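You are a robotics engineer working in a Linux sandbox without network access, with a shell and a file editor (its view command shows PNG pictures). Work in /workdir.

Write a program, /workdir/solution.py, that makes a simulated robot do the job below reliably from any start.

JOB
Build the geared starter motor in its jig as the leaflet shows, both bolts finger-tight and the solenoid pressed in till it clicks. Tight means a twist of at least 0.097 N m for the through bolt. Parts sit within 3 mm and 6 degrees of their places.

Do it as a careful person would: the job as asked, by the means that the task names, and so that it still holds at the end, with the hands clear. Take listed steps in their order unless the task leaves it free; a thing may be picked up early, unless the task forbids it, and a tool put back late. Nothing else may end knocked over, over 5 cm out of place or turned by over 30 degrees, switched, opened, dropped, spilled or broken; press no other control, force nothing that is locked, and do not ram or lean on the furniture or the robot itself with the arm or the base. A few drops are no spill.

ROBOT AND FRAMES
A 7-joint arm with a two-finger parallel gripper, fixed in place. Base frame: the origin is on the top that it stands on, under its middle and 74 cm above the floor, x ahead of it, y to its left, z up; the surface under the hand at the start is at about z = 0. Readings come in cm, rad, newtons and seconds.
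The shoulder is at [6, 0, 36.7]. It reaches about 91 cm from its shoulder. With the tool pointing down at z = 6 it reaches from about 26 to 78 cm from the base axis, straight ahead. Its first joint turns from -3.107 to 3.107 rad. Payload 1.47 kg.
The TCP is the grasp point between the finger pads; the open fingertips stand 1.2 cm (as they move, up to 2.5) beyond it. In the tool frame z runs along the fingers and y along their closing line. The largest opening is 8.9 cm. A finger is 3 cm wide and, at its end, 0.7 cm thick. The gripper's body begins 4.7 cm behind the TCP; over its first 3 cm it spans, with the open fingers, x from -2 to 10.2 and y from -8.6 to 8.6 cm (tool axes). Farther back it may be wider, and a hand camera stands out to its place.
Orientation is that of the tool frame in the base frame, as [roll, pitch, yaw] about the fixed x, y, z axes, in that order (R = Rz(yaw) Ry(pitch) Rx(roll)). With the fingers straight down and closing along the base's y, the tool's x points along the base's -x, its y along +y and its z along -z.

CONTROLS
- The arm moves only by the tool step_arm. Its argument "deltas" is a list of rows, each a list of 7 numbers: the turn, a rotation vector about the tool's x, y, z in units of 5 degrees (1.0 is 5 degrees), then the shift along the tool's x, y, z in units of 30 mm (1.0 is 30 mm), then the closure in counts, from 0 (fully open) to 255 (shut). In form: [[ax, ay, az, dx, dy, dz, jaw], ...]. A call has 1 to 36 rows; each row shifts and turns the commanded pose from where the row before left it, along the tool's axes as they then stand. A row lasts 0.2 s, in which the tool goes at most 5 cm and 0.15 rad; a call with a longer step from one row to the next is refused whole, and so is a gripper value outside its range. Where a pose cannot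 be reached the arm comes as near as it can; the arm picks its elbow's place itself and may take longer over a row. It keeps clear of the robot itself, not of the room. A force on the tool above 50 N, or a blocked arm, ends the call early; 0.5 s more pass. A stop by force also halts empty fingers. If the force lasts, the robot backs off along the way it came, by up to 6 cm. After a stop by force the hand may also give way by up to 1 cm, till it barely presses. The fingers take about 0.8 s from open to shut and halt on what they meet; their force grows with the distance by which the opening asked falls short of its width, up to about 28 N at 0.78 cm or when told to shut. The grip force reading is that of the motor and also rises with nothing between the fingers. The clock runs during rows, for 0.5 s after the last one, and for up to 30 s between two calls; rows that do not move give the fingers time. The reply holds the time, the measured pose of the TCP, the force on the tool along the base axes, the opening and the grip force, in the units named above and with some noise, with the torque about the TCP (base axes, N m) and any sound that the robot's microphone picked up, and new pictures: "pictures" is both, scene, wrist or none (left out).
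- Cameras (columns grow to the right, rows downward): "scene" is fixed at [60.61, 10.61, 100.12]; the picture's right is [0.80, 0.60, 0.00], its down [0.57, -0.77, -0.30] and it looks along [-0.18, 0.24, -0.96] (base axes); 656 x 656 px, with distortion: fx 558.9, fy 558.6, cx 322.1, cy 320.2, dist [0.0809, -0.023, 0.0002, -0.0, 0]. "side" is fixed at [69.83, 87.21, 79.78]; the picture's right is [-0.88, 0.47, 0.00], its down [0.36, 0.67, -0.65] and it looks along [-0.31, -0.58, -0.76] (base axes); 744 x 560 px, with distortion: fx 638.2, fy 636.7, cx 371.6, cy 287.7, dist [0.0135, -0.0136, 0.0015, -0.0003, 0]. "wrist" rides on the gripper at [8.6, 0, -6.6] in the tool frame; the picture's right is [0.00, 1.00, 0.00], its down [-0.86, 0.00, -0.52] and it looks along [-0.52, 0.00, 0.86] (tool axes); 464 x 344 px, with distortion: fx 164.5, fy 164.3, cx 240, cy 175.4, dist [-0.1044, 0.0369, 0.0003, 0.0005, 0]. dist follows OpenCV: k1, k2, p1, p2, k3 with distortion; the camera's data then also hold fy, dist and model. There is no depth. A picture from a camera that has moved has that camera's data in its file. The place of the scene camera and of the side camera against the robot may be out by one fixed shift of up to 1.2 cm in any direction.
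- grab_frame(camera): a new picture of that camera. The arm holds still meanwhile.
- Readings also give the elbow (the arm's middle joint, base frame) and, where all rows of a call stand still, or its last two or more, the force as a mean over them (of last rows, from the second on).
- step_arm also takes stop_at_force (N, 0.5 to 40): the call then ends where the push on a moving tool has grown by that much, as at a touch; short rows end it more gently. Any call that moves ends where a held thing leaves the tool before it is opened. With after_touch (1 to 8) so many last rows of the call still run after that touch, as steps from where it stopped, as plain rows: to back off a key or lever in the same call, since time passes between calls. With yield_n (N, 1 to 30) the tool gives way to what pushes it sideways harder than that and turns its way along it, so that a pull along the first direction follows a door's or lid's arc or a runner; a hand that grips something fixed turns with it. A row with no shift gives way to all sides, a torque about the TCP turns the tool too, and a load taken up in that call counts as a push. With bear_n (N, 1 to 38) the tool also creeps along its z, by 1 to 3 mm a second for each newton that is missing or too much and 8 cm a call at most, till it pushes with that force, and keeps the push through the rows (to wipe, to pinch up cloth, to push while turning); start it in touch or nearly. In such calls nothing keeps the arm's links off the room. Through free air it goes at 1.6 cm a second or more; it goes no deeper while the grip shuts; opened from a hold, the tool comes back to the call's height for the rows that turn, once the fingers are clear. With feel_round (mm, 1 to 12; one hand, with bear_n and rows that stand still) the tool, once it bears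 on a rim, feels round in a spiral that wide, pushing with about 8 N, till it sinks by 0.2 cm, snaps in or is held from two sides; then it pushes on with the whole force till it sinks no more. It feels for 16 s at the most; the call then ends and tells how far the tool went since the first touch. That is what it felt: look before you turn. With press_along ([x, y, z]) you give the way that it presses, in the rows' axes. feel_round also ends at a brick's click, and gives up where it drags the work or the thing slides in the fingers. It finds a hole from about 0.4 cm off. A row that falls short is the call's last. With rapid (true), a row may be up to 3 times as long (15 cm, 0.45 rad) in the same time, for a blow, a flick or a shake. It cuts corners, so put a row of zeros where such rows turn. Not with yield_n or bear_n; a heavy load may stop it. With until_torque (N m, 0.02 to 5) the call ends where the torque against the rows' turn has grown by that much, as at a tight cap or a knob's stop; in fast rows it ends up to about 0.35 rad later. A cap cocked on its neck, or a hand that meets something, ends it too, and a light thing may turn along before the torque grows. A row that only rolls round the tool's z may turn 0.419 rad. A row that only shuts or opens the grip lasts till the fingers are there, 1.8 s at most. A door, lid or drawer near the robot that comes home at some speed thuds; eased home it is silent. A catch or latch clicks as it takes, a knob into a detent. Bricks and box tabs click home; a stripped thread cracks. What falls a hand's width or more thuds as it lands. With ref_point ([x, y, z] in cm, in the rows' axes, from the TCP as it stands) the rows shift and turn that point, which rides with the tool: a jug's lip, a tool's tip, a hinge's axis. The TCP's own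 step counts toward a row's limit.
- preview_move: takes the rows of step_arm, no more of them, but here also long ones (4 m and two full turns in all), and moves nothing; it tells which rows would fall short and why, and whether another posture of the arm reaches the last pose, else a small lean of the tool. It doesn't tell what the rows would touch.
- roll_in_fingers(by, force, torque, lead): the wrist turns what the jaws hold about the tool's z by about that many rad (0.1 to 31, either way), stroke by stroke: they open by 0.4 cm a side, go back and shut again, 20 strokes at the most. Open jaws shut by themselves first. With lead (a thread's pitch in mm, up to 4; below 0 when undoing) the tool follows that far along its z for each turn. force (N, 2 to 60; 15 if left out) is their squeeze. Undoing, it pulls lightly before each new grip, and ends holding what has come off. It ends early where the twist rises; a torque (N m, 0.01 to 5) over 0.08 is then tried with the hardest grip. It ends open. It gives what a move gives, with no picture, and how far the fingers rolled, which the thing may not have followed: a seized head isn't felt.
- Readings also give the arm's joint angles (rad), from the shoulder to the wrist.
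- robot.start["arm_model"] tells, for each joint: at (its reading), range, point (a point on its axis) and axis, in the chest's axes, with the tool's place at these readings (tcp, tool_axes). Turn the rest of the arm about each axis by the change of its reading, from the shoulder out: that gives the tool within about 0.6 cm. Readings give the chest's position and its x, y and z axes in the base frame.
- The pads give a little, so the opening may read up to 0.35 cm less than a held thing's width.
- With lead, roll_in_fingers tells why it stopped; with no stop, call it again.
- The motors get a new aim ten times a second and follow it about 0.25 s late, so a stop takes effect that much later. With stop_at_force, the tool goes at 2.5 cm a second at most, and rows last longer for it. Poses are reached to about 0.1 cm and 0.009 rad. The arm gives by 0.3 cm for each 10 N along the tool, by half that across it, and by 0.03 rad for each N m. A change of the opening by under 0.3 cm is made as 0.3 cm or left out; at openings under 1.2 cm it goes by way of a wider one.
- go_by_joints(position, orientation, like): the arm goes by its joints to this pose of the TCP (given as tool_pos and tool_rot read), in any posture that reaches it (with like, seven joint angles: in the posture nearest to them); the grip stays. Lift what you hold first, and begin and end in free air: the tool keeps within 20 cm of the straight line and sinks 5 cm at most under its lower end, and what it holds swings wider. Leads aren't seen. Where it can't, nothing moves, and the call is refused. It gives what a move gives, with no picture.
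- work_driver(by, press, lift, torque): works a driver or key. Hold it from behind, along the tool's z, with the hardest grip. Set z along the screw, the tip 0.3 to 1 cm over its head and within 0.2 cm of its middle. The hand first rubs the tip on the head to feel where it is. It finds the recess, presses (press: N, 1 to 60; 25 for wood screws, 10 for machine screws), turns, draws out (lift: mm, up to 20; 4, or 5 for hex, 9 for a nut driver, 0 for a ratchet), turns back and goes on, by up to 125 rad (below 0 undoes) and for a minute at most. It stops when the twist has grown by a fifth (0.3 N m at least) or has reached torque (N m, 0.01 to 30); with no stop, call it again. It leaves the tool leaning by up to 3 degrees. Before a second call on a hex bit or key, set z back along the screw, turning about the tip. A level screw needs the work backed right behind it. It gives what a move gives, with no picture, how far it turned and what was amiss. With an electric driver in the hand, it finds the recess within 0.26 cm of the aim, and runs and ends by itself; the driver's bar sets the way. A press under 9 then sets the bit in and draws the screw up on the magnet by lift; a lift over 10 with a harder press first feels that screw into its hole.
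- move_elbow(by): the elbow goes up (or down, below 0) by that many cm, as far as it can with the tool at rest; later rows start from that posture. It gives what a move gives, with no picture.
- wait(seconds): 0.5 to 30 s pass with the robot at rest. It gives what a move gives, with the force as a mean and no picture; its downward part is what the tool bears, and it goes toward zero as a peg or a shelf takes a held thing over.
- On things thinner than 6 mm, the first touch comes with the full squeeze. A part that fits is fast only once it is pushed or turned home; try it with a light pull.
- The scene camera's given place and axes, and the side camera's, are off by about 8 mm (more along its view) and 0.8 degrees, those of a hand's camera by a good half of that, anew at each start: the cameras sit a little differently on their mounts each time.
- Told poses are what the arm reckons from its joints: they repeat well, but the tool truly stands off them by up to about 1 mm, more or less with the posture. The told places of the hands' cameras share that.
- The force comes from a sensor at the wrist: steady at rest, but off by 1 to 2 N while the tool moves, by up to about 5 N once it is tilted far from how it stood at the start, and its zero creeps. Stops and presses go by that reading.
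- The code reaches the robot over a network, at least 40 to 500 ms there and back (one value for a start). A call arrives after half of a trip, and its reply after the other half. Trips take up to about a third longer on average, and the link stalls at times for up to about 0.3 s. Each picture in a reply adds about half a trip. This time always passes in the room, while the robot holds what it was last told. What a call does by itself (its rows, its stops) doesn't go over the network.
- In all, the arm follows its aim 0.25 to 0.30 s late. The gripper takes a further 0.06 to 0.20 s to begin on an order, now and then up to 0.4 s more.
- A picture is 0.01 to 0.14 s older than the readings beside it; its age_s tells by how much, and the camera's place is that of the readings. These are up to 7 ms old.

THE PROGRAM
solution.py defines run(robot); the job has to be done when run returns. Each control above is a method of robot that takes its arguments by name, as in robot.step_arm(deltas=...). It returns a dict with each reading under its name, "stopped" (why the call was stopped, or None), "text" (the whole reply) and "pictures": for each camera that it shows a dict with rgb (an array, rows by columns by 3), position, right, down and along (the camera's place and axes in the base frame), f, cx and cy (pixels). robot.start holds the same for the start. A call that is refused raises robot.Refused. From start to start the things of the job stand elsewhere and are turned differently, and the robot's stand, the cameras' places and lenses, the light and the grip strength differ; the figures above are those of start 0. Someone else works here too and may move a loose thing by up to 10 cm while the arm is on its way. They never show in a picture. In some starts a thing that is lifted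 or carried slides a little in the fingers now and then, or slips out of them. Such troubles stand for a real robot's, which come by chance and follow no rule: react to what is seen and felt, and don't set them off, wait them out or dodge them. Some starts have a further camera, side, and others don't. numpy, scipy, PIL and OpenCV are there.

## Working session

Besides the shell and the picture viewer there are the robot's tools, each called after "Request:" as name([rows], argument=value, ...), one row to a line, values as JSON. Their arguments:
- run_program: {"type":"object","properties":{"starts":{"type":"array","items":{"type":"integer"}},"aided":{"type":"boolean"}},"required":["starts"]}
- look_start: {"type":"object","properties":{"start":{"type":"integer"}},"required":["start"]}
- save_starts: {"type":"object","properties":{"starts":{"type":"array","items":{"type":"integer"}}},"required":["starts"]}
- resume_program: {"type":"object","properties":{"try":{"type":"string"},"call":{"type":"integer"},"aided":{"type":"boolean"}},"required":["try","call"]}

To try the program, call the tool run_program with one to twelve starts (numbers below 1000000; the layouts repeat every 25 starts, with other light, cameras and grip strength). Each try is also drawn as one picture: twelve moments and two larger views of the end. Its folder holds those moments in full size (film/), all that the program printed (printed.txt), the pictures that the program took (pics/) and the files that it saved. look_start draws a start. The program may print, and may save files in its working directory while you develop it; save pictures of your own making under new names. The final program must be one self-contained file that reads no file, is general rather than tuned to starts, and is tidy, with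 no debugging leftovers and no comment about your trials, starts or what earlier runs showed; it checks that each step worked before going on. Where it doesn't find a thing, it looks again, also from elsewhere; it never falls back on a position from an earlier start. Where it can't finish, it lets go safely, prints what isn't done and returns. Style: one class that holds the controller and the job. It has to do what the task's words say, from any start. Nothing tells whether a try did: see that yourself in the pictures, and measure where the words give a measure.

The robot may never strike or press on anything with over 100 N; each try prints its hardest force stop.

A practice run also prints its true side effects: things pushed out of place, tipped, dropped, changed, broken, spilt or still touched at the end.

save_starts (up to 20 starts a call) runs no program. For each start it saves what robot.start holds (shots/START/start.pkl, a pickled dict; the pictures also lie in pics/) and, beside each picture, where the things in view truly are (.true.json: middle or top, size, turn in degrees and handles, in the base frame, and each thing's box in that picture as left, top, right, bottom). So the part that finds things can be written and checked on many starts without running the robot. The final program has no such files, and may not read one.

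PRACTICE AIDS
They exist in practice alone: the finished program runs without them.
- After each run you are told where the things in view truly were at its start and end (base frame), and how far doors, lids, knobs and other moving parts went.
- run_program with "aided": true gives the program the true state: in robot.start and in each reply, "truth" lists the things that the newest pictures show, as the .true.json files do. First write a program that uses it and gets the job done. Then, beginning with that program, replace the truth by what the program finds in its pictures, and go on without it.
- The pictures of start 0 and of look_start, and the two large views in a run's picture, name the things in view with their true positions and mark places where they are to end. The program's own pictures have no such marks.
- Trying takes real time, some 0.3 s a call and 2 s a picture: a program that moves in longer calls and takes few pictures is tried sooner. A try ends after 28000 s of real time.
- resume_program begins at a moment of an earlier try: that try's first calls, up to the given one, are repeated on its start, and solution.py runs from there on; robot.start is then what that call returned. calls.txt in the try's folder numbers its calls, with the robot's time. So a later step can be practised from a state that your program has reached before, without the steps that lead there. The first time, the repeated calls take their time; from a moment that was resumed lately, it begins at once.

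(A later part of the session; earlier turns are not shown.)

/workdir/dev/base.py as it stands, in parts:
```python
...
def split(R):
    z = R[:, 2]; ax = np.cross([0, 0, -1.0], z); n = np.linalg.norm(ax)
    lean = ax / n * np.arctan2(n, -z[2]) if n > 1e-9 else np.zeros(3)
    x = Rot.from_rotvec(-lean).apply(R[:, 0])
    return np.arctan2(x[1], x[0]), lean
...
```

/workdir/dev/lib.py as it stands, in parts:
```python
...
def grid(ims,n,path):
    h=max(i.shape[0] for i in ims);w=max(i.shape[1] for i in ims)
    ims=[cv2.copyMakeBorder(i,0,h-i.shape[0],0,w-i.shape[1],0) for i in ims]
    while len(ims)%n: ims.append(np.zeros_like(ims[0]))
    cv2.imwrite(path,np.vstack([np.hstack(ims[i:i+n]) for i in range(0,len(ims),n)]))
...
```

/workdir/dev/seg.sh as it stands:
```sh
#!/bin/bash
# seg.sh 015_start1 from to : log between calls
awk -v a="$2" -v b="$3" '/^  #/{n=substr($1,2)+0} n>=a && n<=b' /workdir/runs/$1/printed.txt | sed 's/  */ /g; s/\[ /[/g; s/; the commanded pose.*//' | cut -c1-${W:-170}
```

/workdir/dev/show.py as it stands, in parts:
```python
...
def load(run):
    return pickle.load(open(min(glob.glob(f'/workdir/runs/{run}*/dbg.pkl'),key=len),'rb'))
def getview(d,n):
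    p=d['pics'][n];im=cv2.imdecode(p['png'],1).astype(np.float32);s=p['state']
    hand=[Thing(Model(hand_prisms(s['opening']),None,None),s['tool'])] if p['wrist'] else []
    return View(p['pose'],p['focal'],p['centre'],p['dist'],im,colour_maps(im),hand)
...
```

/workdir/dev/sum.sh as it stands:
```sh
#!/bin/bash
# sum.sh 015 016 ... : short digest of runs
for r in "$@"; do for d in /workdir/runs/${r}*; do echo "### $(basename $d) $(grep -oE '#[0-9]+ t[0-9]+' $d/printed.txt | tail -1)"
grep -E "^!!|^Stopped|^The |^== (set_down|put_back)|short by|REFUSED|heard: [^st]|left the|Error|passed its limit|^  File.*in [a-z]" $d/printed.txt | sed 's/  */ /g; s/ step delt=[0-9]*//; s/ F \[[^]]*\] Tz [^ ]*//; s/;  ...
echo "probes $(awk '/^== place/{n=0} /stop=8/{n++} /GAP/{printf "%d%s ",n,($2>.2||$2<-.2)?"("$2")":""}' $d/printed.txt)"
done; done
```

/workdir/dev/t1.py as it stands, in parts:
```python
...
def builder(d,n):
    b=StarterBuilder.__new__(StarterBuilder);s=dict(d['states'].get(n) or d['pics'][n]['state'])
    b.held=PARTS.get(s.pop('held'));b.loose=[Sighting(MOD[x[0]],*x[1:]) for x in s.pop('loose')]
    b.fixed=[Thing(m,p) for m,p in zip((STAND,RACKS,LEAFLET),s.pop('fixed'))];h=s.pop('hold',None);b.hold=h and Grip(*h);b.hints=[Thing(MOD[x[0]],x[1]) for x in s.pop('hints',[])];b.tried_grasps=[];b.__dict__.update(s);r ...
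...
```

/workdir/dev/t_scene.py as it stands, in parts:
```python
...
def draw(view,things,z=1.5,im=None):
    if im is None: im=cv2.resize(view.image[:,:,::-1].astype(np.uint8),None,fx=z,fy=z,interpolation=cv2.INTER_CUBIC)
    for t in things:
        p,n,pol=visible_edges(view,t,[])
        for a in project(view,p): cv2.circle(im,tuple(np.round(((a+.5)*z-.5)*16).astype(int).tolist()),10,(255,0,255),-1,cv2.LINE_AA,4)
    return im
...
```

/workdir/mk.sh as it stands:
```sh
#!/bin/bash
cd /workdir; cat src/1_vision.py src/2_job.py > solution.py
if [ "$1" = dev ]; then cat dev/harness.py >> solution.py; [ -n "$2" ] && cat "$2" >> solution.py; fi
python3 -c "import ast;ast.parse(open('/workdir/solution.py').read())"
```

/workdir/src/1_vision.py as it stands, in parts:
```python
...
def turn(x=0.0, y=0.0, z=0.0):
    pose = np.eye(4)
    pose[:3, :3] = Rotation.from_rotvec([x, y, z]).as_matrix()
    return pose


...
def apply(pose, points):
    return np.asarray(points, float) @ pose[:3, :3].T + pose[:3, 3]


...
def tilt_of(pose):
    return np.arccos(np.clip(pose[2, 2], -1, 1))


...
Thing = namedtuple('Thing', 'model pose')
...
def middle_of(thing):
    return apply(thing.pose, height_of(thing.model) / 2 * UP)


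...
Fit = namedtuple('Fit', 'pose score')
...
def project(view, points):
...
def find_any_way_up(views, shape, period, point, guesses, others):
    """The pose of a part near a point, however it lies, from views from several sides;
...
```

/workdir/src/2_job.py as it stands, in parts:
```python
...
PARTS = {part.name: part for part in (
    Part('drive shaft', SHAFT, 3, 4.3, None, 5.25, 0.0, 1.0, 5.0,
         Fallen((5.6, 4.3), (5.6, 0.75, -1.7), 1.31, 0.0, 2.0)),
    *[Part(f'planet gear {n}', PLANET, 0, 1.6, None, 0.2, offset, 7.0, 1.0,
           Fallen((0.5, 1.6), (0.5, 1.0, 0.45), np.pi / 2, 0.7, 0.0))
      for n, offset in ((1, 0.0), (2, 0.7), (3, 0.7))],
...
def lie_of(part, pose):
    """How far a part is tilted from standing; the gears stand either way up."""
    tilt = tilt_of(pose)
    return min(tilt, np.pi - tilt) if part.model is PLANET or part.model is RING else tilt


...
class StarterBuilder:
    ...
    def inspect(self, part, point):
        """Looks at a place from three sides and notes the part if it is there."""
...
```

```bash
cd /workdir && ./mk.sh dev dev/x_drop2.py
```

```text
(no output)
```

Request:
run_program(starts=[0,19,20,21,22,23,24,28], aided=true)

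```text
start 0: the program ran to its end; ended at 1946 s after 655 calls; force stops 0; side effects: none; picture: runs/022_start0/film.png
truly, at the start (base frame, cm): drive shaft middle [42.1, 65.5, 3.5], turned 52.0 degrees; planet gear middle [16.6, 31.4, 0.5], turned 155.0 degrees; planet gear middle [39.8, 17.5, 0.5], turned 145.0 degrees; planet gear middle [48.2, 8.9, 0.5], turned -81.0 degrees; ring gear middle [33.0, 19.2, 1.2], turned -32.0 degrees; gear shield middle [19.0, 12.4, 0.7], turned 176.0 degrees; armature middle [19.7, 51.0, 7.6], turned 90.0 degrees; field casing middle [20.1, 1.1, 4.1], turned 4.0 degrees; brush plate middle [42.2, 38.5, 0.7], turned -93.0 degrees; end cover middle [31.8, 8.4, 1.6], turned -151.0 degrees; through bolt middle [29.2, 60.5, 6.3], turned 90.0 degrees; through bolt middle [22.8, 60.5, 6.3], turned 90.0 degrees; solenoid middle [35.3, 51.0, 7.9], turned 90.0 degrees; leaflet middle [3.1, 44.1, 13.3], turned 89.0 degrees
truly, at the end (base frame, cm): field casing middle [25.0, 34.0, 10.1], turned 22.0 degrees; brush plate middle [25.0, 34.0, 14.8], turned -90.0 degrees; end cover middle [25.0, 34.0, 16.1], turned -91.0 degrees; through bolt middle [25.0, 30.0, 11.3], turned -2.0 degrees; through bolt middle [25.0, 38.0, 11.3], turned 102.0 degrees; solenoid middle [30.6, 34.0, 8.5], turned 91.0 degrees; leaflet middle [3.1, 44.1, 13.3], turned 89.0 degrees

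start 19: the program ran to its end; ended at 941 s after 295 calls; force stops 1, the hardest at 50 N; side effects: none; picture: runs/022_start19/film.png
truly, at the start (base frame, cm): drive shaft middle [24.2, 19.5, 3.5], turned 153.0 degrees; planet gear middle [52.3, 8.4, 0.5], turned -114.0 degrees; planet gear middle [57.4, 4.4, 0.5], turned 142.0 degrees; planet gear middle [49.1, -17.0, 0.5], turned 121.0 degrees; ring gear middle [73.2, -10.9, 1.2], turned 25.0 degrees; gear shield middle [56.3, -26.4, 0.7], turned -61.0 degrees; armature middle [30.9, 4.0, 7.6], turned 135.0 degrees; field casing middle [60.2, -8.3, 4.1], turned -19.0 degrees; brush plate middle [80.7, -18.7, 0.7], turned -161.0 degrees; end cover middle [70.9, -25.2, 1.6], turned -131.0 degrees; through bolt middle [30.9, 17.5, 6.3], turned 135.0 degrees; through bolt middle [26.4, 12.9, 6.3], turned 135.0 degrees; solenoid middle [41.9, 15.1, 7.9], turned 135.0 degrees
truly, at the end (base frame, cm): drive shaft middle [46.7, -4.3, 4.5], turned 15.0 degrees; planet gear middle [46.4, -3.0, 7.5], turned -54.0 degrees; planet gear middle [48.0, -4.6, 7.5], turned 83.0 degrees; planet gear middle [45.8, -5.2, 7.5], turned 77.0 degrees; ring gear middle [46.7, -4.2, 7.2], turned 26.0 degrees; gear shield middle [46.7, -4.2, 8.8], turned -30.0 degrees; armature middle [46.7, -4.2, 11.9], turned 121.0 degrees; field casing middle [46.8, -4.2, 10.1], turned -18.0 degrees; brush plate middle [46.6, -4.2, 14.8], turned -135.0 degrees; end cover middle [46.6, -4.2, 16.1], turned -45.0 degrees; through bolt middle [49.5, -7.1, 11.3], turned 89.0 degrees; through bolt middle [43.8, -1.4, 11.3], turned 4.0 degrees; solenoid middle [50.6, -0.3, 8.5], turned 132.0 degrees; leaflet middle [32.2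, -29.5, 13.3], turned 136.0 degrees

start 20: the program ran to its end; ended at 1496 s after 475 calls; force stops 0; side effects: none; picture: runs/022_start20/film.png
truly, at the start (base frame, cm): drive shaft middle [41.4, -18.2, 3.5], turned -38.0 degrees; planet gear middle [34.4, -9.1, 0.5], turned 155.0 degrees; planet gear middle [74.4, -16.7, 0.5], turned -92.0 degrees; planet gear middle [73.6, -7.2, 0.5], turned -87.0 degrees; ring gear middle [60.2, -20.1, 1.2], turned 3.0 degrees; gear shield middle [68.4, -13.8, 0.7], turned 16.0 degrees; armature middle [30.9, -3.0, 7.6], turned 135.0 degrees; field casing middle [72.2, -37.3, 4.1], turned -26.0 degrees; brush plate middle [59.4, 4.6, 0.7], turned -45.0 degrees; end cover middle [78.5, -26.4, 1.6], turned 156.0 degrees; through bolt middle [30.9, 10.4, 6.3], turned 135.0 degrees; through bolt middle [26.4, 5.9, 6.3], turned 135.0 degrees; solenoid middle [41.9, 8.0, 7.9], turned 135.0 degrees
truly, at the end (base frame, cm): field casing middle [46.8, -11.3, 10.1], turned -75.0 degrees; brush plate middle [46.7, -11.3, 14.8], turned -135.0 degrees; end cover middle [46.7, -11.4, 16.1], turned 134.0 degrees; through bolt middle [49.5, -14.2, 11.3], turned -64.0 degrees; through bolt middle [43.8, -8.5, 11.3], turned 40.0 degrees; solenoid middle [50.6, -7.4, 8.5], turned 133.0 degrees; leaflet middle [27.8, -29.3, 13.3], turned 135.0 degrees

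start 21: the program ran to its end; ended at 438 s after 171 calls; force stops 0; side effects: none; picture: runs/022_start21/film.png
truly, at the start (base frame, cm): drive shaft middle [31.0, 46.7, 3.5], turned 90.0 degrees; planet gear middle [34.9, 28.3, 0.5], turned -140.0 degrees; planet gear middle [41.0, 47.1, 0.5], turned -148.0 degrees; planet gear middle [52.8, 37.6, 0.5], turned -154.0 degrees; ring gear middle [60.6, 33.9, 1.2], turned -149.0 degrees; gear shield middle [75.6, 5.0, 0.7], turned 147.0 degrees; armature middle [29.0, 19.7, 7.6], turned -180.0 degrees; field casing middle [59.1, 18.6, 4.1], turned -33.0 degrees; brush plate middle [40.0, 39.3, 0.7], turned 158.0 degrees; end cover middle [79.8, 27.1, 1.6], turned 155.0 degrees; through bolt middle [19.5, 29.2, 6.3], turned -180.0 degrees; through bolt middle [19.5, 22.8, 6.3], turned -180.0 degrees; solenoid middle [29.0, 35.3, 7.9], turned -180.0 degrees; scrap tray middle [-16.0, 23.5, 1.8], turned -180.0 degrees
truly, at the end (base frame, cm): drive shaft middle [46.0, 25.1, 4.5], turned -177.0 degrees; planet gear middle [44.8, 25.7, 7.5], turned 152.0 degrees; planet gear middle [47.1, 25.8, 7.5], turned 175.0 degrees; planet gear middle [46.3, 32.7, 1.6], turned 30.0 degrees; ring gear middle [60.6, 33.9, 1.2], turned -149.0 degrees; gear shield middle [75.6, 5.0, 0.7], turned 147.0 degrees; armature middle [29.0, 19.7, 7.6], turned -180.0 degrees; field casing middle [59.1, 18.6, 4.1], turned -33.0 degrees; brush plate middle [40.0, 39.3, 0.7], turned 158.0 degrees; end cover middle [79.8, 27.1, 1.6], turned 155.0 degrees; through bolt middle [19.5, 29.2, 6.3], turned -180.0 degrees; through bolt middle [19.5, 22.8, 6.3], turned -180.0 degrees; solenoid middle [29.0, 35.3,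 7.9], turned -180.0 degrees; leaflet middle [47.1, 1.7, 13.3], turned 178.0 degrees

start 22: the program ran to its end; ended at 1360 s after 448 calls; force stops 1, the hardest at 50 N; side effects: none; picture: runs/022_start22/film.png
truly, at the start (base frame, cm): drive shaft middle [40.2, 2.5, 3.5], turned 179.0 degrees; planet gear middle [71.5, -7.7, 0.5], turned -36.0 degrees; planet gear middle [61.4, -20.8, 0.5], turned 65.0 degrees; planet gear middle [51.6, -15.1, 0.5], turned 82.0 degrees; ring gear middle [61.4, 8.9, 1.2], turned -44.0 degrees; gear shield middle [78.0, -6.4, 0.7], turned -54.0 degrees; armature middle [30.9, 4.0, 7.6], turned 135.0 degrees; field casing middle [61.1, -34.7, 4.1], turned -136.0 degrees; brush plate middle [72.5, -16.7, 0.7], turned -173.0 degrees; end cover middle [71.7, -30.1, 1.6], turned 128.0 degrees; through bolt middle [30.9, 17.5, 6.3], turned 135.0 degrees; through bolt middle [26.4, 12.9, 6.3], turned 135.0 degrees; solenoid middle [41.9, 15.1, 7.9], turned 135.0 degrees; leaflet middle [32.9, -22.0, 13.3], turned 139.0 degrees
truly, at the end (base frame, cm): field casing middle [46.6, -4.1, 10.1], turned -108.0 degrees; brush plate middle [46.7, -4.3, 14.8], turned 135.0 degrees; end cover middle [46.6, -4.3, 16.1], turned 135.0 degrees; through bolt middle [49.5, -7.1, 11.3], turned 105.0 degrees; through bolt middle [43.8, -1.4, 11.3], turned -180.0 degrees; solenoid middle [50.6, -0.3, 8.5], turned 134.0 degrees; leaflet middle [32.9, -22.0, 13.3], turned 139.0 degrees

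start 23: the program ran to its end; ended at 2451 s after 800 calls; force stops 0; side effects: none; picture: runs/022_start23/film.png
truly, at the start (base frame, cm): drive shaft middle [42.3, -18.1, 3.5], turned 2.0 degrees; planet gear middle [15.6, -24.0, 0.5], turned -83.0 degrees; planet gear middle [42.5, -44.5, 0.5], turned -47.0 degrees; planet gear middle [16.1, -37.7, 0.5], turned 88.0 degrees; ring gear middle [39.7, -37.0, 1.2], turned -170.0 degrees; gear shield middle [45.3, -64.2, 0.7], turned -17.0 degrees; armature middle [19.7, -14.0, 7.6], turned 90.0 degrees; field casing middle [27.4, -44.0, 4.1], turned -173.0 degrees; brush plate middle [41.3, -51.7, 0.7], turned -154.0 degrees; end cover middle [32.3, -63.3, 1.6], turned -13.0 degrees; through bolt middle [29.2, -4.5, 6.3], turned 90.0 degrees; through bolt middle [22.8, -4.5, 6.3], turned 90.0 degrees; solenoid middle [35.3, -14.0, 7.9], turned 90.0 degrees
truly, at the end (base frame, cm): armature middle [25.1, -31.0, 11.9], turned 83.0 degrees; field casing middle [25.1, -31.1, 10.1], turned -110.0 degrees; brush plate middle [25.0, -31.0, 14.9], turned -179.0 degrees; end cover middle [39.5, -88.8, 1.6], turned 18.0 degrees; through bolt middle [29.2, -4.5, 6.3], turned 90.0 degrees; through bolt middle [22.8, -4.5, 6.3], turned 90.0 degrees; solenoid middle [35.3, -14.0, 7.9], turned 90.0 degrees; leaflet middle [-3.1, -40.5, 13.3], turned 98.0 degrees

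start 24: the program ran to its end; ended at 802 s after 332 calls; force stops 0; side effects: none; picture: runs/022_start24/film.png
truly, at the start (base frame, cm): drive shaft middle [59.1, 44.3, 3.5], turned 126.0 degrees; planet gear middle [52.2, 40.4, 0.5], turned -174.0 degrees; planet gear middle [71.0, 25.7, 0.5], turned -77.0 degrees; planet gear middle [65.3, 12.0, 0.5], turned -60.0 degrees; ring gear middle [26.8, 43.7, 1.2], turned 138.0 degrees; gear shield middle [75.5, 43.7, 0.7], turned -54.0 degrees; armature middle [29.0, 19.7, 7.6], turned 180.0 degrees; field casing middle [79.7, 12.9, 4.1], turned -49.0 degrees; brush plate middle [60.2, 29.3, 0.7], turned 165.0 degrees; end cover middle [81.8, 30.4, 1.6], turned 174.0 degrees; through bolt middle [19.5, 29.2, 6.3], turned -180.0 degrees; through bolt middle [19.5, 22.8, 6.3], turned -180.0 degrees; solenoid middle [29.0, 35.3, 7.9], turned -180.0 degrees; leaflet middle [42.9, -3.2, 13.3], turned 173.0 degrees
truly, at the end (base frame, cm): ring gear middle [46.1, 25.0, 7.2], turned 63.0 degrees; gear shield middle [46.2, 25.0, 8.8], turned -8.0 degrees; armature middle [46.2, 24.9, 11.9], turned 165.0 degrees; field casing middle [46.2, 25.0, 10.1], turned -112.0 degrees; brush plate middle [46.1, 24.9, 14.9], turned 178.0 degrees; end cover middle [46.2, 24.8, 16.1], turned 165.0 degrees; through bolt middle [50.0, 24.3, 11.9], turned 30.0 degrees; through bolt middle [41.8, 26.1, 11.4], turned 113.0 degrees; solenoid middle [29.0, 35.3, 7.9], turned -180.0 degrees; leaflet middle [42.8, -3.6, 13.3], turned 173.0 degrees

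start 28: the program ran to its end; ended at 386 s after 159 calls; force stops 0; side effects: none; picture: runs/022_start28/film.png
truly, at the start (base frame, cm): drive shaft middle [27.8, -25.8, 3.5], turned 162.0 degrees; planet gear middle [38.4, -62.6, 0.5], turned 106.0 degrees; planet gear middle [34.5, -30.0, 0.5], turned 118.0 degrees; planet gear middle [16.3, -25.5, 0.5], turned -30.0 degrees; ring gear middle [35.1, -40.4, 1.2], turned -29.0 degrees; gear shield middle [30.8, -68.4, 0.7], turned -100.0 degrees; armature middle [14.7, -19.0, 7.6], turned 90.0 degrees; field casing middle [11.2, -54.3, 4.1], turned -76.0 degrees; brush plate middle [34.5, -53.4, 0.7], turned -154.0 degrees; end cover middle [17.0, -70.1, 1.6], turned 162.0 degrees; through bolt middle [24.2, -9.5, 6.3], turned 90.0 degrees; through bolt middle [17.8, -9.5, 6.3], turned 90.0 degrees; solenoid middle [30.3, -19.0, 7.9], turned 90.0 degrees
truly, at the end (base frame, cm): drive shaft middle [20.0, -36.0, 4.5], turned -148.0 degrees; planet gear middle [38.4, -62.6, 0.5], turned 106.0 degrees; planet gear middle [34.5, -30.0, 0.5], turned 118.0 degrees; planet gear middle [20.0, -35.9, 7.5], turned -137.0 degrees; ring gear middle [35.1, -40.4, 1.2], turned -29.0 degrees; gear shield middle [30.8, -68.4, 0.7], turned -100.0 degrees; armature middle [14.7, -19.0, 7.6], turned 90.0 degrees; field casing middle [11.2, -54.3, 4.1], turned -76.0 degrees; brush plate middle [34.5, -53.4, 0.7], turned -154.0 degrees; end cover middle [17.0, -70.1, 1.6], turned 162.0 degrees; through bolt middle [24.2, -9.5, 6.3], turned 90.0 degrees; through bolt middle [17.8, -9.5, 6.3], turned 90.0 degrees; solenoid middle [30.3, -19.0, 7.9], turned 90.0 degrees; leaflet middle [-8.2,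 -44.9, 13.3], turned 99.0 degrees
```

```bash
cd /workdir; sed -i 's/| awk .{k=/| grep -v "the arm was stopped on its way" &/' dev/sum.sh; W=110 N=34 dev/sum.sh 022
```

```text
### 022_start0 #655 t1945
DROPPING drive shaft call 31 row 17 of 19
INSPECT 40 False [0. 0. 4.] (array([-18.6, 4. , 1.7]), 75)
INSPECT 50 at [-18.6 4. 1.7] tilt 76 err [-0. 0. 0.] 75
GRASP 50 lean -26 w 4.3 in True 51
SLID drive shaft call 62 [-0.02 0.02 -0.01] tilt 2 0
pick 75 : the planet gear 1 is not between the fingers
DROPPING planet gear 1 call 85 row 1 of 16
pick 114 : the planet gear 2 is not between the fingers
INSPECT 122 at [-2.4 8.7 0.3] tilt 85 err [-0.3 0.2 -0.2] 0
plan_grasp 122 : the hand cannot get at the planet gear 2
plan_grasp 124 : the hand cannot get at the planet gear 2
plan_grasp 137 : the hand cannot get at the planet gear 3
pick 137 : no planet gear 3 is seen where the hand gets at it
INSPECT 150 at [-30. -24.9 0.5] tilt 0 err [-0.1 -0. 0.] 0
DROPPING ring gear call 179 row 3 of 10
INSPECT 192 at [-10.1 -5.4 1.6] tilt 10 err [0. 0. 0.] 10
DROPPING gear shield call 216 row 1 of 13
INSPECT 225 at [-21.9 6.5 0.7] tilt 0 err [-0.1 0. 0.] 0
DROPPING field casing call 265 row 11 of 19
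 #265 t593.5 p [22.03, 2.86, 18.1] w 2.32 2.7 e 63 stopped in row 4: LEFT
INSPECT 275 at [-37.3 6.4 3.1] tilt 90 err [-0. -0. 0.] 90
GRASP 275 lean -23 w 8.2 in False 0
== set_down field casing 284
INSPECT 298 at [-16. -18. 3.1] tilt 90 err [-0.1 0.1 0.] 90
GRASP 298 lean -34 w 6.2 in False 56
== set_down field casing 307
INSPECT 321 at [-15.3 -17.9 4.1] tilt 0 err [-0.1 0. -0.] 0
place 370 : the field casing does not go into its seat
== set_down field casing 371
SLID field casing call 372 [0.02 -0.09 0.5] tilt 1 0
INSPECT 384 at [-15.9 -17.9 4.1] tilt 0 err [-0. -0. 0.] 0
 #392 t899.7 p [42.91, 18.06, 13.79] w 3.76 1.8 e 65 stopped in row 7: LEFT
pick 392 : the field casing did not come up
INSPECT 400 at [-21.5 -18.5 3.1] tilt 90 err [0. 0.1 -0.] 90
probes 1(1.54) 4 1 3 1 1 1 20(0.48) 2 1 1 2(0.32) 1 
### 022_start19 #295 t940
DROPPING drive shaft call 33 row 13 of 14
INSPECT 46 at [17.7 -5.1 8.8] tilt 0 err [-0.1 -0. -0.1] 0
 #292 t934.4 p [50.74, -0.34, 14.81] w 1.27 0.0 e 64 heard: snap stops so far: 1, the hardest at 50 N stopped 
The starter motor is built.
probes 1 1 1 1 1 1 1 2 1 1 2(0.34) 2(0.33) 1 
### 022_start20 #475 t1495
pick 25 : no drive shaft is seen where the hand gets at it
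INSPECT 40 at [-5.3 14.8 1.5] tilt 75 err [0.1 -0. -0.2] 75
GRASP 40 lean 27 w 0.75 in False 0
SLID armature call 157 [0.05 0.03 -0.04] tilt 2 0
DROPPING field casing call 177 row 2 of 16
INSPECT 191 at [-43.3 3.4 3.1] tilt 90 err [0. 0. 0.] 90
GRASP 191 lean 31 w 6.2 in False 118
== set_down field casing 201
INSPECT 216 at [32.2 -18.3 3.1] tilt 90 err [0. 0. -0.] 90
GRASP 216 lean 39 w 6.2 in False -51
== set_down field casing 224
SLID field casing call 225 [-0.05 0.05 -0.01] tilt 94 90
INSPECT 238 at [31.9 -18.1 4.1] tilt 0 err [0. -0. 0.] 0
DROPPING end cover call 278 row 12 of 16
INSPECT 287 False [0. 0. 16.] (array([-15.4, -12.4, 1.6]), 180)
INSPECT 297 at [-15.4 -12.4 1.6] tilt 179 err [0. -0. 0.] 180
GRASP 299 lean 51 w 6.2 in False -129
== set_down end cover 307
INSPECT 321 at [35.7 -20.9 1.5] tilt 0 err [-0. -0. 0.] 0
DROPPING through bolt 2 call 361 row 5 of 17
INSPECT 375 at [13.9 -14.2 0.5] tilt 88 err [0. -0. 0.1] 88
GRASP 375 lean 49 w 0.6 in True -39
 #472 t1489.0 p [50.69, -7.29, 16.12] w 1.36 0.1 e 64 stopped in row 4: LEFT
The starter motor is built.
probes 1(2.05) 3 3 3 1 1 4 2 1 1 2(0.28) 2(2.91) 2 
### 022_start21 #171 t437
DROPPING planet gear 2 call 67 row 5 of 7
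INSPECT 76 at [3.7 0.7 6.4] tilt 0 err [-4.7 -1.4 -1.1] 0
DROPPING planet gear 3 call 101 row 10 of 16
INSPECT 111 False [-7. -13. 0.] (array([-0.2, -7.7, 1.6]), 90)
INSPECT 124 at [-0.5 -7.6 1.7] tilt 59 err [0.3 -0.1 0.2] 90
plan_grasp 124 : the hand cannot get at the planet gear 3
pick 124 : no planet gear 3 is seen where the hand gets at it
INSPECT 131 at [-0.4 -7.6 1.4] tilt 59 err [0.2 -0.1 -0.2] 90
plan_grasp 131 : the hand cannot get at the planet gear 3
pick 131 : no planet gear 3 is seen where the hand gets at it
INSPECT 139 at [-0.3 -7.7 1.7] tilt 59 err [0.1 0.1 0.2] 90
plan_grasp 139 : the hand cannot get at the planet gear 3
pick 139 : no planet gear 3 is seen where the hand gets at it
INSPECT 146 at [-0.5 -7.6 1.2] tilt 57 err [0.3 -0. -0.3] 90
plan_grasp 146 : the hand cannot get at the planet gear 3
pick 146 : no planet gear 3 is seen where the hand gets at it
INSPECT 154 at [-0.5 -7.5 1.1] tilt 52 err [0.3 -0.2 -0.5] 90
plan_grasp 154 : the hand cannot get at the planet gear 3
pick 154 : no planet gear 3 is seen where the hand gets at it
INSPECT 161 at [-0.4 -7.7 1.1] tilt 69 err [0.2 0. -0.5] 90
plan_grasp 161 : the hand cannot get at the planet gear 3
pick 161 : no planet gear 3 is seen where the hand gets at it
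INSPECT 168 at [-0.5 -7.4 1.7] tilt 60 err [0.3 -0.3 0.2] 90
plan_grasp 168 : the hand cannot get at the planet gear 3
pick 168 : no planet gear 3 is seen where the hand gets at it
Stopped, as the planet gear 3 could not be put in. Not done: the planet gear 3 is not in its place; the ring g
probes 1 3 1 
### 022_start22 #448 t1360
DROPPING planet gear 1 call 49 row 6 of 7
INSPECT 58 True [-1. -1. 8.] (array([-1.1, -0.7, 7.5]), 0)
DROPPING ring gear call 97 row 1 of 11
INSPECT 107 at [-2. -20.1 1.2] tilt 0 err [-0. -0. -0.] 0
DROPPING gear shield call 131 row 10 of 14
INSPECT 140 False [-0. 0. 9.] (array([-6.7, -4.6, 1.5]), 0)
INSPECT 154 at [-6.7 -4.6 1.5] tilt 0 err [0.1 -0. 0.] 0
DROPPING through bolt 1 call 278 row 11 of 13
INSPECT 287 False [4. 0. 12.] (array([11.8, 9.1, 0.5]), 88)
INSPECT 296 at [11.7 9. 0.6] tilt 87 err [0.1 -0.1 0.1] 88
GRASP 298 lean -36 w 0.6 in True 51
SLID through bolt 1 call 308 [-0.17 0. 0.15] tilt 0 0
place 316 : the through bolt 1 does not sit in its place
INSPECT 323 at [4. 0. 11.5] tilt 2 err [0.3 -0.5 0.1] 8
 #332 t780.3 p [43.97, -1.48, 20.08] w 1.2 27.6 e 66 stops so far: 1, the hardest at 50 N stopped in row 4: th
pick 332 : the through bolt 1 did not come up
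== put_back through bolt 1 333
INSPECT 344 True [4. -0. 12.] (array([4.1, 0. , 11.8]), 0)
DROPPING through bolt 2 call 353 row 2 of 14
INSPECT 362 at [27.4 -9. 0.7] tilt 90 err [-0. 0. 0.2] 88
GRASP 362 lean -28 w 0.6 in True 62
SLID through bolt 2 call 374 [0.13 0.1 0.08] tilt 2 0
The starter motor is built.
probes 1 1 1 1 1 19(0.25) 2 1 1 2(2.96) 3(0.41) 2(4.04) 1 
### 022_start23 #800 t2451
DROPPING drive shaft call 32 row 10 of 11
INSPECT 41 at [-1.6 1.2 7.4] tilt 88 err [0. 0.1 -0.] 90
GRASP 41 lean -38 w 4.3 in True 51
SLID drive shaft call 52 [-0.11 0.11 -0.07] tilt 3 0
DROPPING planet gear 1 call 71 row 8 of 12
INSPECT 80 False [7. 9. 0.] (array([9.4, 3.6, 0.5]), 0)
INSPECT 92 at [9.4 3.7 0.5] tilt 0 err [-0.1 0. 0.] 0
SLID armature call 180 [0.1 -0.02 -0.12] tilt 2 0
DROPPING field casing call 194 row 4 of 10
INSPECT 204 False [0. 0. 10.] (array([-13.2, -3.2, 3.1]), 90)
INSPECT 215 at [-13.2 -3.1 3.1] tilt 90 err [-0.1 -0. -0.] 90
GRASP 219 lean -34 w 6.2 in False 56
== set_down field casing 227
SLID field casing call 228 [0.12 -0.04 0.09] tilt 93 90
INSPECT 241 at [31.3 -18.2 4.] tilt 0 err [-0. 0. 0.] 0
place 290 : the field casing does not go into its seat
== set_down field casing 291
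SLID field casing call 292 [-0.08 -0.01 0.63] tilt 3 0
INSPECT 305 at [32.1 -18. 4.] tilt 0 err [0. 0. -0.] 0
DROPPING brush plate call 331 row 8 of 14
INSPECT 340 False [0. 0. 15.] (array([-20.7, -16.4, 0.7]), 0)
INSPECT 351 at [-12.7 -3.9 0.6] tilt 179 err [-12.5 8. -0.] 0
GRASP 355 lean -39 w 6.15 in False 141
== set_down brush plate 363
INSPECT 377 at [32.3 -18.1 0.6] tilt 0 err [-0. -0. -0.] 0
DROPPING end cover call 401 row 13 of 17
INSPECT 410 False [0. 0. 16.] (array([-57.8, -14.6, 1.5]), 180)
INSPECT 420 False [-2. -4. 7.] (array([-57.8, -14.6, 1.5]), 180)
INSPECT 427 False [-32. -7. 2.] (array([-57.8, -14.6, 1.5]), 180)
INSPECT 435 False [-47. -25. 1.] (array([-57.8, -14.6, 1.5]), 180)
INSPECT 442 False [-55. -12. 1.] (array([-57.8, -14.6, 1.5]), 180)
INSPECT 449 False [-48. 30. 1.] (array([-57.8, -14.6, 1.5]), 180)
INSPECT 457 False [-28. 19. 1.] (array([-57.8, -14.6, 1.5]), 180)
INSPECT 464 False [-28. 24. 1.] (array([-57.8, -14.6, 1.5]), 180)
probes 2(2.0) 1 1 1 1 1 1 20(0.74) 2 1 
### 022_start24 #332 t801
DROPPING planet gear 2 call 63 row 10 of 13
INSPECT 72 False [1. -1. 8.] (array([-1.2, -0.6, 7.5]), 0)
INSPECT 84 at [-5.6 -7.9 1.3] tilt 0 err [-0. -0. 0.] 180
DROPPING field casing call 172 row 10 of 18
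INSPECT 185 at [-16.8 17.8 3.1] tilt 90 err [-0. 0. 0.] 90
GRASP 188 lean 31 w 6.2 in False -62
== set_down field casing 196
INSPECT 210 at [32.4 -18.5 4.1] tilt 0 err [-0. -0.1 0.] 0
DROPPING through bolt 1 call 265 row 12 of 13
INSPECT 274 at [4.6 -0.4 10.5] tilt 7 err [-0.1 0. -0.9] 7
plan_grasp 276 : the hand cannot get at the through bolt 1
plan_grasp 278 : the hand cannot get at the through bolt 1
SLID through bolt 1 call 288 [-0.62 -0. 0.01] tilt 7 0
plan_grasp 296 : the hand cannot get at the through bolt 2
pick 296 : no through bolt 2 is seen where the hand gets at it
INSPECT 305 at [4.7 0.1 10.4] tilt 6 err [-0.1 -0. 0.] 7
screw 330 : the through bolt 2 is not seen in its place
Stopped, as the through bolt 2 is not seen in its place. Not done: the solenoid is not in its place; the bolts
probes 1 1 1 1 1 1 1 2 1 1 3(0.78) 2(0.43) 
### 022_start28 #159 t386
DROPPING planet gear 1 call 49 row 17 of 20
INSPECT 58 at [0.1 0. 7.5] tilt 0 err [-0. 0.1 -0.] 0
pick 65 : the fingers did not close on the planet gear 1
INSPECT 73 at [0.1 0.1 7.4] tilt 0 err [-0.1 0. -0.] 0
pick 80 : the fingers did not close on the planet gear 1
INSPECT 88 at [0.2 0.1 7.4] tilt 0 err [-0.1 0.1 -0.1] 0
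pick 95 : the fingers did not close on the planet gear 1
INSPECT 103 at [0.1 0.1 7.4] tilt 0 err [0. 0. -0.] 0
pick 110 : the fingers did not close on the planet gear 1
INSPECT 118 at [0.2 0.1 7.4] tilt 0 err [-0.1 -0. -0.] 0
pick 125 : the fingers did not close on the planet gear 1
INSPECT 133 at [0.2 0. 7.4] tilt 0 err [-0. -0. -0.] 0
pick 140 : the fingers did not close on the planet gear 1
INSPECT 148 at [0.1 0.1 7.4] tilt 0 err [-0.1 0. -0.] 0
pick 155 : the fingers did not close on the planet gear 1
Stopped, as the planet gear 1 could not be put in. Not done: the planet gear 1 is not in its place; the planet
probes 1 
```

```bash
cd /workdir && dev/seg.sh 022_start19 277 295 | cut -c1-200 | sed 's/step delt=//; s/stops so far.*50 N//'; echo; dev/seg.sh 022_start20 466 474 | grep "#" | cut -c1-160; echo;  dev/seg.sh 022_start0 72 75 | cut -c1-170; dev/seg.sh 022_start0 111 114 | cut -c1-170
```

```text
 #277 t916.8 7 p [50.86, -0.05, 16.68] F [0.3, -0.3, 0.0] Tz -0.02 w 4.84 0.0 e 64
 #278 t917.8 1 pict=wrist p [50.89, -0.06, 16.68] F [0.3, -0.2, 0.2] Tz -0.02 w 4.84 0.1 e 64
 fit jig 0.84 [46.65 -4.24 0.06 0. 0. 134.93] d [0.02 0.01 0.02] 
 fit solenoid 0.84 [50.59 -0.35 4.8 -0.19 -0.2 132.87] d [-0.02 -0.06 -0.07] truth [50.7, -0.3, 8.6] foot 4.8 yaw 132.0 tilt 0
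 SEEN solenoid [-0.03 -5.54 4.73 -0.01 0.27 -2.06] 0.84
== press_home solenoid after call 278
 #279 t919.5 1 p [50.64, -0.25, 18.18] F [0.5, -0.2, 0.1] Tz -0.02 w 1.32 0.1 e 65
 #280 t920.4 1 pict=wrist p [50.64, -0.25, 18.18] F [0.6, -0.2, 0.1] Tz -0.02 w 1.32 0.0 e 65
 fit jig 0.93 [46.61 -4.22 0.06 0. 0. 134.91] d [-0.04 0.02 -0.01] 
 fit solenoid 0.82 [50.57 -0.36 4.79 -0.31 -0.05 132.32] d [-0.01 -0.09 -0.06] truth [50.7, -0.3, 8.6] foot 4.8 yaw 132.0 tilt 0
 SEEN solenoid [-0.06 -5.53 4.74 0.19 0.26 -2.59] 0.82
 #281 t921.6 1 p [50.61, -0.25, 17.35] F [0.1, -0.3, 0.1] Tz -0.02 w 1.32 0.0 e 65
 #282 t923.4 5 stop=6 p [50.59, -0.27, 15.28] F [0.4, -0.1, 0.2] Tz -0.02 w 1.32 0.0 e 64
 #283 t925.1 10 stop=5 p [50.62, -0.27, 14.93] F [0.4, 0.0, 0.5] Tz -0.02 w 1.32 0.2 e 64 stopped in row 5
 #284 t926.0 1 p [50.64, -0.27, 14.92] F [-0.9, 0.0, 4.4] Tz -0.02 w 1.36 0.2 e 64
 #285 t927.0 1 p [50.66, -0.29, 14.92] F [-1.7, 0.3, 8.1] Tz -0.02 w 1.36 0.9 e 64
 #286 t928.0 1 p [50.69, -0.29, 14.92] F [-2.6, 0.3, 10.2] Tz -0.02 w 1.36 1.3 e 64
 #287 t928.9 1 p [50.78, -0.27, 14.93] F [-4.0, 0.8, 13.9] Tz -0.02 w 1.4 1.5 e 64
 #288 t929.9 1 p [50.83, -0.23, 14.91] F [-4.2, 1.4, 17.3] Tz -0.03 w 1.4 2.1 e 64
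 #289 t930.8 1 p [50.9, -0.25, 14.89] F [-4.7, 1.4, 20.9] Tz -0.02 w 1.4 1.2 e 64
 #290 t931.8 1 p [50.9, -0.21, 14.89] F [-5.8, 0.7, 23.4] Tz -0.06 w 1.4 1.6 e 64
 #291 t932.7 1 p [50.94, -0.22, 14.89] F [-8.1, 1.4, 28.0] Tz -0.05 w 1.44 3.5 e 64
 #292 t934.4 1 p [50.74, -0.34, 14.81] F [-1.0, -0.2, 2.9] Tz -0.04 w 1.27 0.0 e 64 heard: snap  stopped in row 1: the force
 #293 t936.2 5 p [50.74, -0.34, 18.32] F [0.4, -0.1, 0.0] Tz -0.02 w 1.27 0.1 e 65 
 #294 t937.1 1 pict=wrist p [50.75, -0.35, 18.3] F [0.5, -0.1, 0.0] Tz -0.02 w 1.27 0.1 e 65 
 fit jig 0.90 [46.61 -4.23 0.04 0. 0. 134.87] d [-0. -0.01 -0.02] 
 fit solenoid 0.85 [50.54 -0.34 4.7 -0.09 0.06 132.49] d [-0.04 -0.06 -0.14] truth [50.6, -0.3, 8.5] foot 4.7 yaw 132.0 tilt 0
 SEEN solenoid [-0.02 -5.53 4.66 0.11 0.02 -2.39] 0.85
 #295 t940.9 13 p [29.91, -2.6, 38.06] F [0.4, -0.1, 0.1] Tz -0.03 w 1.27 0.1 e 60 
The starter motor is built.
END cpu 64
 

 #466 t1482.5 step delt=1 p [50.78, -7.28, 14.93] F [-2.2, 0.8, 9.4] Tz -0.03 w 1.32 0.1 e 64
 #467 t1483.4 step delt=1 p [50.86, -7.24, 14.94] F [-3.7, 1.2, 13.6] Tz -0.02 w 1.32 0.1 e 64
 #468 t1484.3 step delt=1 p [50.91, -7.24, 14.92] F [-3.9, 1.6, 16.7] Tz -0.02 w 1.36 0.7 e 64
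 #469 t1485.2 step delt=1 p [50.95, -7.23, 14.91] F [-4.1, 2.1, 18.5] Tz -0.02 w 1.4 1.6 e 64
 #470 t1486.1 step delt=1 p [51.02, -7.25, 14.89] F [-5.1, 2.1, 22.2] Tz -0.02 w 1.4 2.3 e 64
 #471 t1487.6 step delt=1 p [50.83, -7.32, 14.81] F [-10.2, 2.7, 26.5] Tz -0.07 w 0.92 3.2 e 64 heard: snap
 #472 t1489.0 step delt=5 p [50.69, -7.29, 16.12] F [-0.6, 0.7, -0.1] Tz -0.03 w 1.36 0.1 e 64 stopped in row 4: the held thing left the tool
 #473 t1490.3 step delt=3 p [50.93, -7.27, 18.3] F [-0.7, 0.6, -0.3] Tz -0.02 w 1.36 0.0 e 65
 #474 t1491.2 step delt=1 pict=wrist p [50.94, -7.3, 18.29] F [-0.7, 0.6, -0.2] Tz -0.02 w 1.36 0.1 e 65

 #72 t188.0 step delt=1 pict=wrist p [17.99, 30.0, 12.28] F [-0.1, 0.0, 0.4] Tz -0.01 w 3.23 0.1 e 66
 fit planet gear 0.97 [16.91 31.26 0.8 0. 0. 0. ] d [-0.01 0. -0. ] truth [16.6, 31.4, 0.5] foot 0.0 yaw 155.0 tilt 0
 grasp 72 u lean 6 w 1.6 in True 6
 #73 t192.9 step delt=8 p [16.6, 31.24, 12.28] F [-0.2, -0.2, 0.4] Tz 0.0 w 3.23 0.1 e 66
 #74 t197.1 step delt=18 stop=5 p [16.63, 31.22, 3.57] F [-0.2, 0.4, 0.0] Tz -0.01 w 3.23 0.1 e 62
 #75 t197.9 step delt=1 pict=wrist p [16.62, 31.23, 3.59] F [-0.3, 0.2, -0.3] Tz -0.01 w 3.23 0.3 e 62
 fit planet gear 0.26 [16.99 31.28 0.79 0. 0. 0. ] d [0.09 0.02 -0.01] truth [16.6, 31.4, 0.5] foot 0.0 yaw 155.0 tilt 0
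!! TROUBLE in pick 75 : the planet gear 1 is not between the fingers
Trying again, as the planet gear 1 is not between the fingers.
== recover after call 75
 #111 t268.4 step delt=1 pict=wrist p [17.17, 30.96, 12.31] F [0.1, 0.2, 0.2] Tz -0.01 w 3.23 0.0 e 66
 fit planet gear 0.97 [16.92 31.28 0.8 0. 0. 0. ] d [0. -0.01 -0. ] truth [16.6, 31.4, 0.5] foot 0.0 yaw 155.0 tilt 0
 grasp 111 u lean 6 w 1.6 in True 6
 #112 t272.4 step delt=3 p [16.07, 31.79, 12.3] F [0.0, -0.1, 0.3] Tz -0.01 w 3.23 0.1 e 66
 #113 t276.6 step delt=18 stop=5 p [16.08, 31.82, 3.59] F [-0.5, 0.4, 0.3] Tz -0.01 w 3.23 0.0 e 62
 #114 t277.5 step delt=1 pict=wrist p [16.09, 31.79, 3.6] F [-0.3, 0.5, 0.1] Tz -0.01 w 3.23 0.1 e 62
 fit planet gear 0.37 [16.95 31.29 0.79 0. 0. 0. ] d [0.03 0.01 -0.01] truth [16.6, 31.4, 0.5] foot 0.0 yaw 155.0 tilt 0
!! TROUBLE in pick 114 : the planet gear 2 is not between the fingers
Trying again, as the planet gear 2 is not between the fingers.
== recover after call 114
```

```bash
cd /workdir/dev; cat > x.py <<'E'
from t1 import *
ims=[]
for run,n,c in (('022_start21',124,(-.2,-7.7,1.6)),('022_start0',122,(-2.6,8.4,.5)),('021_start9',109,(-1.8,-5.1,1.3))):
    d=load(run);ns=sorted(k for k in d['pics'] if k<=n)[-3:];b=builder(d,n)
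    for k in ns:
        v=getview(d,k);u=project(v,apply(b.jig,c)).astype(int);im=draw(v,[],4)
        im=cv2.copyMakeBorder(im,200,200,200,200,0)[u[1]*4+60:u[1]*4+300,u[0]*4+20:u[0]*4+380];ims.append(lab(np.ascontiguousarray(im),f'{run}#{k}'))
grid(ims,3,'a.png')
E
python3 x.py; cd ..; dev/seg.sh 022_start19 268 276 | grep -v "#" | cut -c1-170
```

```text
 fit solenoid 0.74 [41.83 14.97 4.09 0. 0. 135.34] d [-0.01 -0. -0.01] truth [41.9, 15.1, 7.9] foot 4.1 yaw 135.0 tilt 0
 fit solenoid 0.56 [41.85 14.96 4.09 -0.11 -0.05 137.23] d [-0. 0.01 -0. ] truth [41.9, 15.1, 7.9] foot 4.1 yaw 135.0 tilt 0
== place solenoid after call 271
 fit solenoid 0.51 [50.73 -0.23 8. -0.08 -0.38 135.2 ] d [0.05 0.02 -0. ] truth [50.8, -0.2, 11.8] foot 8.0 yaw 133.0 tilt 0
 fit solenoid 0.54 [50.82 -0.15 7.9 1.29 -1.82 134.26] d [0.05 0.02 -0.02] truth [50.8, -0.2, 11.8] foot 8.0 yaw 133.0 tilt 0
 in hand [-0.38 -0.01 -6.38 0.01 -0.22 92.57]
 fit jig 0.84 [46.62 -4.25 0.04 0. 0. 134.88] d [-0.01 -0.03 0.06] 
 GAP -0.01 off [0. 0.]
```

View /workdir/dev/a.png

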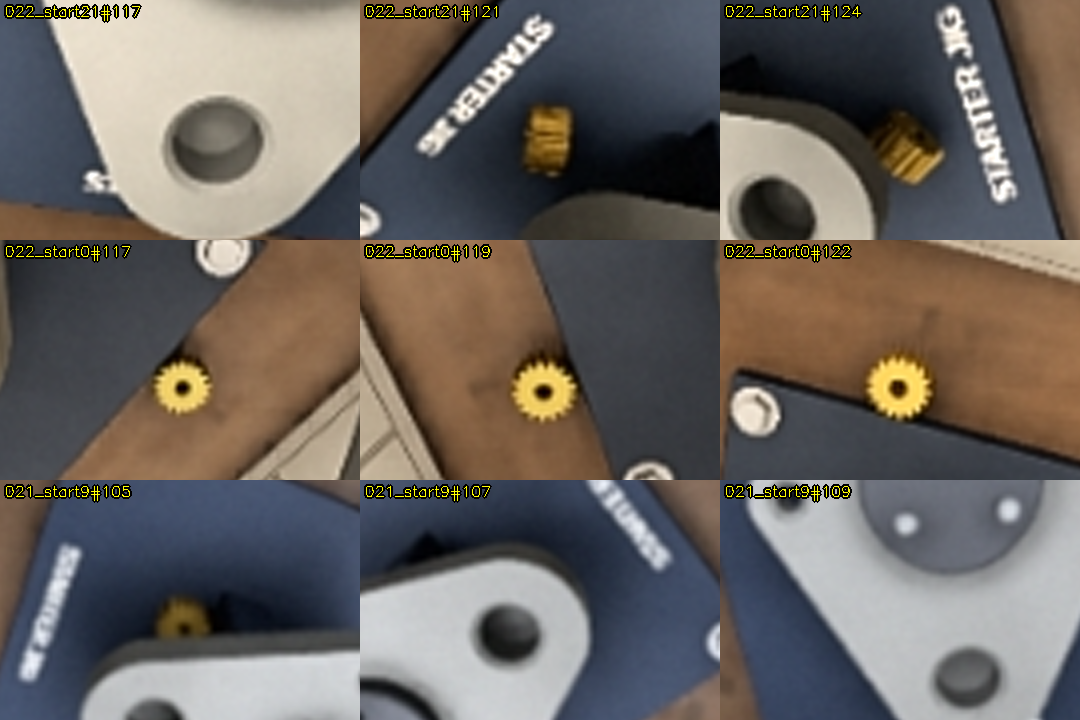

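```bash
cd /workdir/dev; cat > t_ins.py <<'E'
# replays the inspect calls of runs offline: t_ins.py [run:call ...]
from t1 import *
import re
cv2.setNumThreads(1)
from multiprocessing import Pool
np.set_printoptions(precision=2,suppress=True)
def cases(pat):
    for dd in sorted(glob.glob(f'/workdir/runs/{pat}*')):
        part=None
        for l in open(dd+'/printed.txt'):
            if m:=re.match('== search (.*) after',l): part=m[1]
            if (m:=re.match(r'!! INSPECT (\d+) (\w+)',l)) and m[2]!='False': yield dd.split('/')[-1],int(m[1]),part
def job(c,verbose=False):
    run,n,part=c;d=load(run);b=builder(d,n);P=PARTS[part];ns=sorted(k for k in d['pics'] if k<=n)[-3:];views=[getview(d,k) for k in ns if d['pics'][k]['wrist']]
    T=[t for k in ns for t in d['pics'][k]['truth'] if part.startswith(t['name'])];t=min(T,key=lambda t:np.linalg.norm(b.tool[:2,3]-t['centre'][:2]))
    point=np.array(t['centre'])+np.random.default_rng(n).normal(0,.5,3);b.look_at=lambda *a,**k:views.pop(0) if views else None;t0=time.time()
    if not b.inspect(P,point): return c,'none'
    pose=b.jig@b.built[part] if part in b.built else b.loose[-1].pose
    e=np.linalg.norm(middle_of(Thing(P.model,pose))-t['centre']);a=np.degrees(lie_of(P,pose));tt=np.degrees(lie_of(P,turn(x=np.radians(t['tilt']))))
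    return c,None if e<.3 and abs(a-tt)<4 else f'err {e:.2f} tilt {a:.0f}/{tt:.0f}'
if __name__=='__main__':
    C=[c for p in ('021','022','023') for c in cases(p) if len(sys.argv)<2 or any(a in c[2] or a==f'{c[0]}:{c[1]}' for a in sys.argv[1:])]
    if len(C)==1:
        f=fit_pose;import show
        def g(*a,**k):
            r=f(*a,**k);print(middle_of(a[1]),round(np.degrees(tilt_of(a[1].pose))),'->',middle_of(Thing(a[1].model,r.pose)),round(np.degrees(tilt_of(r.pose))),round(r.score,2),round(sys._getframe(1).f_locals.get('lead',Fit(0,0)).score,2));return r
        find_any_way_up.__globals__['fit_pose']=g;print(job(C[0]))
    else: print(len(C),*[r for r in Pool(2).map(job,C,1) if r[1]],sep='\n')
E
export OMP_NUM_THREADS=1 OPENBLAS_NUM_THREADS=1; python3 t_ins.py 022_start0:122; python3 t_ins.py 022_start21:124; python3 t_ins.py 022_start24:274;python3 t_ins.py 022_start22:323
```

```text
[16.48 31.38  0.41] 21 -> [16.48 31.38  0.41] 21 0.0 0.36
[16.32 31.46  0.41] 172 -> [16.32 31.46  0.41] 172 0.0 0.28
[16.32 31.46  0.85] 148 -> [16.32 31.46  0.85] 148 0.0 0.3
[16.16 31.46  0.57] 98 -> [16.42 31.5   0.6 ] 95 0.67 0.27
[16.16 31.46  0.57] 82 -> [16.47 31.52  0.58] 87 0.71 0.27
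(('022_start0', 122, 'planet gear 2'), 'none')
[46.57 32.71  1.82] 56 -> [46.58 32.58  1.66] 54 0.61 0.45
[46.57 32.63  1.5 ] 124 -> [46.59 32.52  1.78] 121 0.58 0.44
[46.57 32.75  1.58] 56 -> [46.43 32.73  1.63] 64 0.57 0.43
[46.65 32.67  1.58] 125 -> [46.59 32.58  1.66] 126 0.65 0.45
[46.53 32.63  1.62] 124 -> [46.44 32.75  1.66] 123 0.63 0.44
[46.59 32.61  1.75] 59 -> [46.56 32.58  1.65] 61 0.59 0.36
[46.59 33.16  1.75] 59 -> [46.41 32.81  1.59] 71 0.67 0.36
[46.41 32.97  1.75] 59 -> [46.41 32.81  1.59] 80 0.67 0.36
(('022_start21', 124, 'planet gear 3'), 'err 0.35 tilt 54/90')
[41.46 25.2  11.36] 8 -> [41.46 25.35 11.38] 7 0.89 0.31
[41.46 25.36 11.84] 174 -> [41.46 25.35 11.78] 175 0.62 0.31
[42.38 25.04 13.28] 143 -> [42.77 24.77 13.43] 136 0.54 0.24
[43.5  23.68 10.52] 39 -> [43.71 23.7  10.52] 34 0.57 0.22
[41.78 25.08 13.72] 71 -> [41.88 25.13 13.43] 75 0.47 0.21
[42.17 24.61 11.94] 0 -> [41.99 25.02 11.93] 4 0.53 0.36
[42.54 25.34 11.94] 0 -> [42.56 24.88 12.03] 4 0.47 0.36
[41.8  25.16 11.94] 0 -> [41.82 25.18 11.62] 1 0.63 0.36
[42.17 24.61 11.94] 0 -> [41.99 25.02 11.93] 4 0.53 0.36
[42.54 25.34 11.94] 0 -> [42.56 24.88 12.03] 4 0.47 0.36
[41.8  25.16 11.94] 0 -> [41.82 25.18 11.62] 1 0.63 0.36
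(('022_start24', 274, 'through bolt 1'), None)
[43.55 -0.82 10.72] 4 -> [43.62 -0.97 11.23] 8 0.96 0.28
[43.59 -1.02 12.56] 174 -> [43.7  -1.16 12.23] 175 0.57 0.23
[44.23 -3.62 10.12] 38 -> [44.22 -3.72  9.99] 34 0.64 0.21
[44.19 -2.42  6.28] 147 -> [44.19 -2.32  6.11] 151 0.34 0.21
[45.19 -1.18 11.4 ] 25 -> [45.22 -1.24 11.49] 21 0.28 0.21
[43.9  -2.   11.98] 0 -> [43.93 -1.74 12.08] 3 0.35 0.36
[44.45 -1.63 11.98] 0 -> [44.04 -1.47 12.22] 5 0.45 0.36
[43.9  -1.45 11.98] 0 -> [43.9  -1.45 11.98] 0 0.0 0.36
(('022_start22', 323, 'through bolt 1'), None)
```

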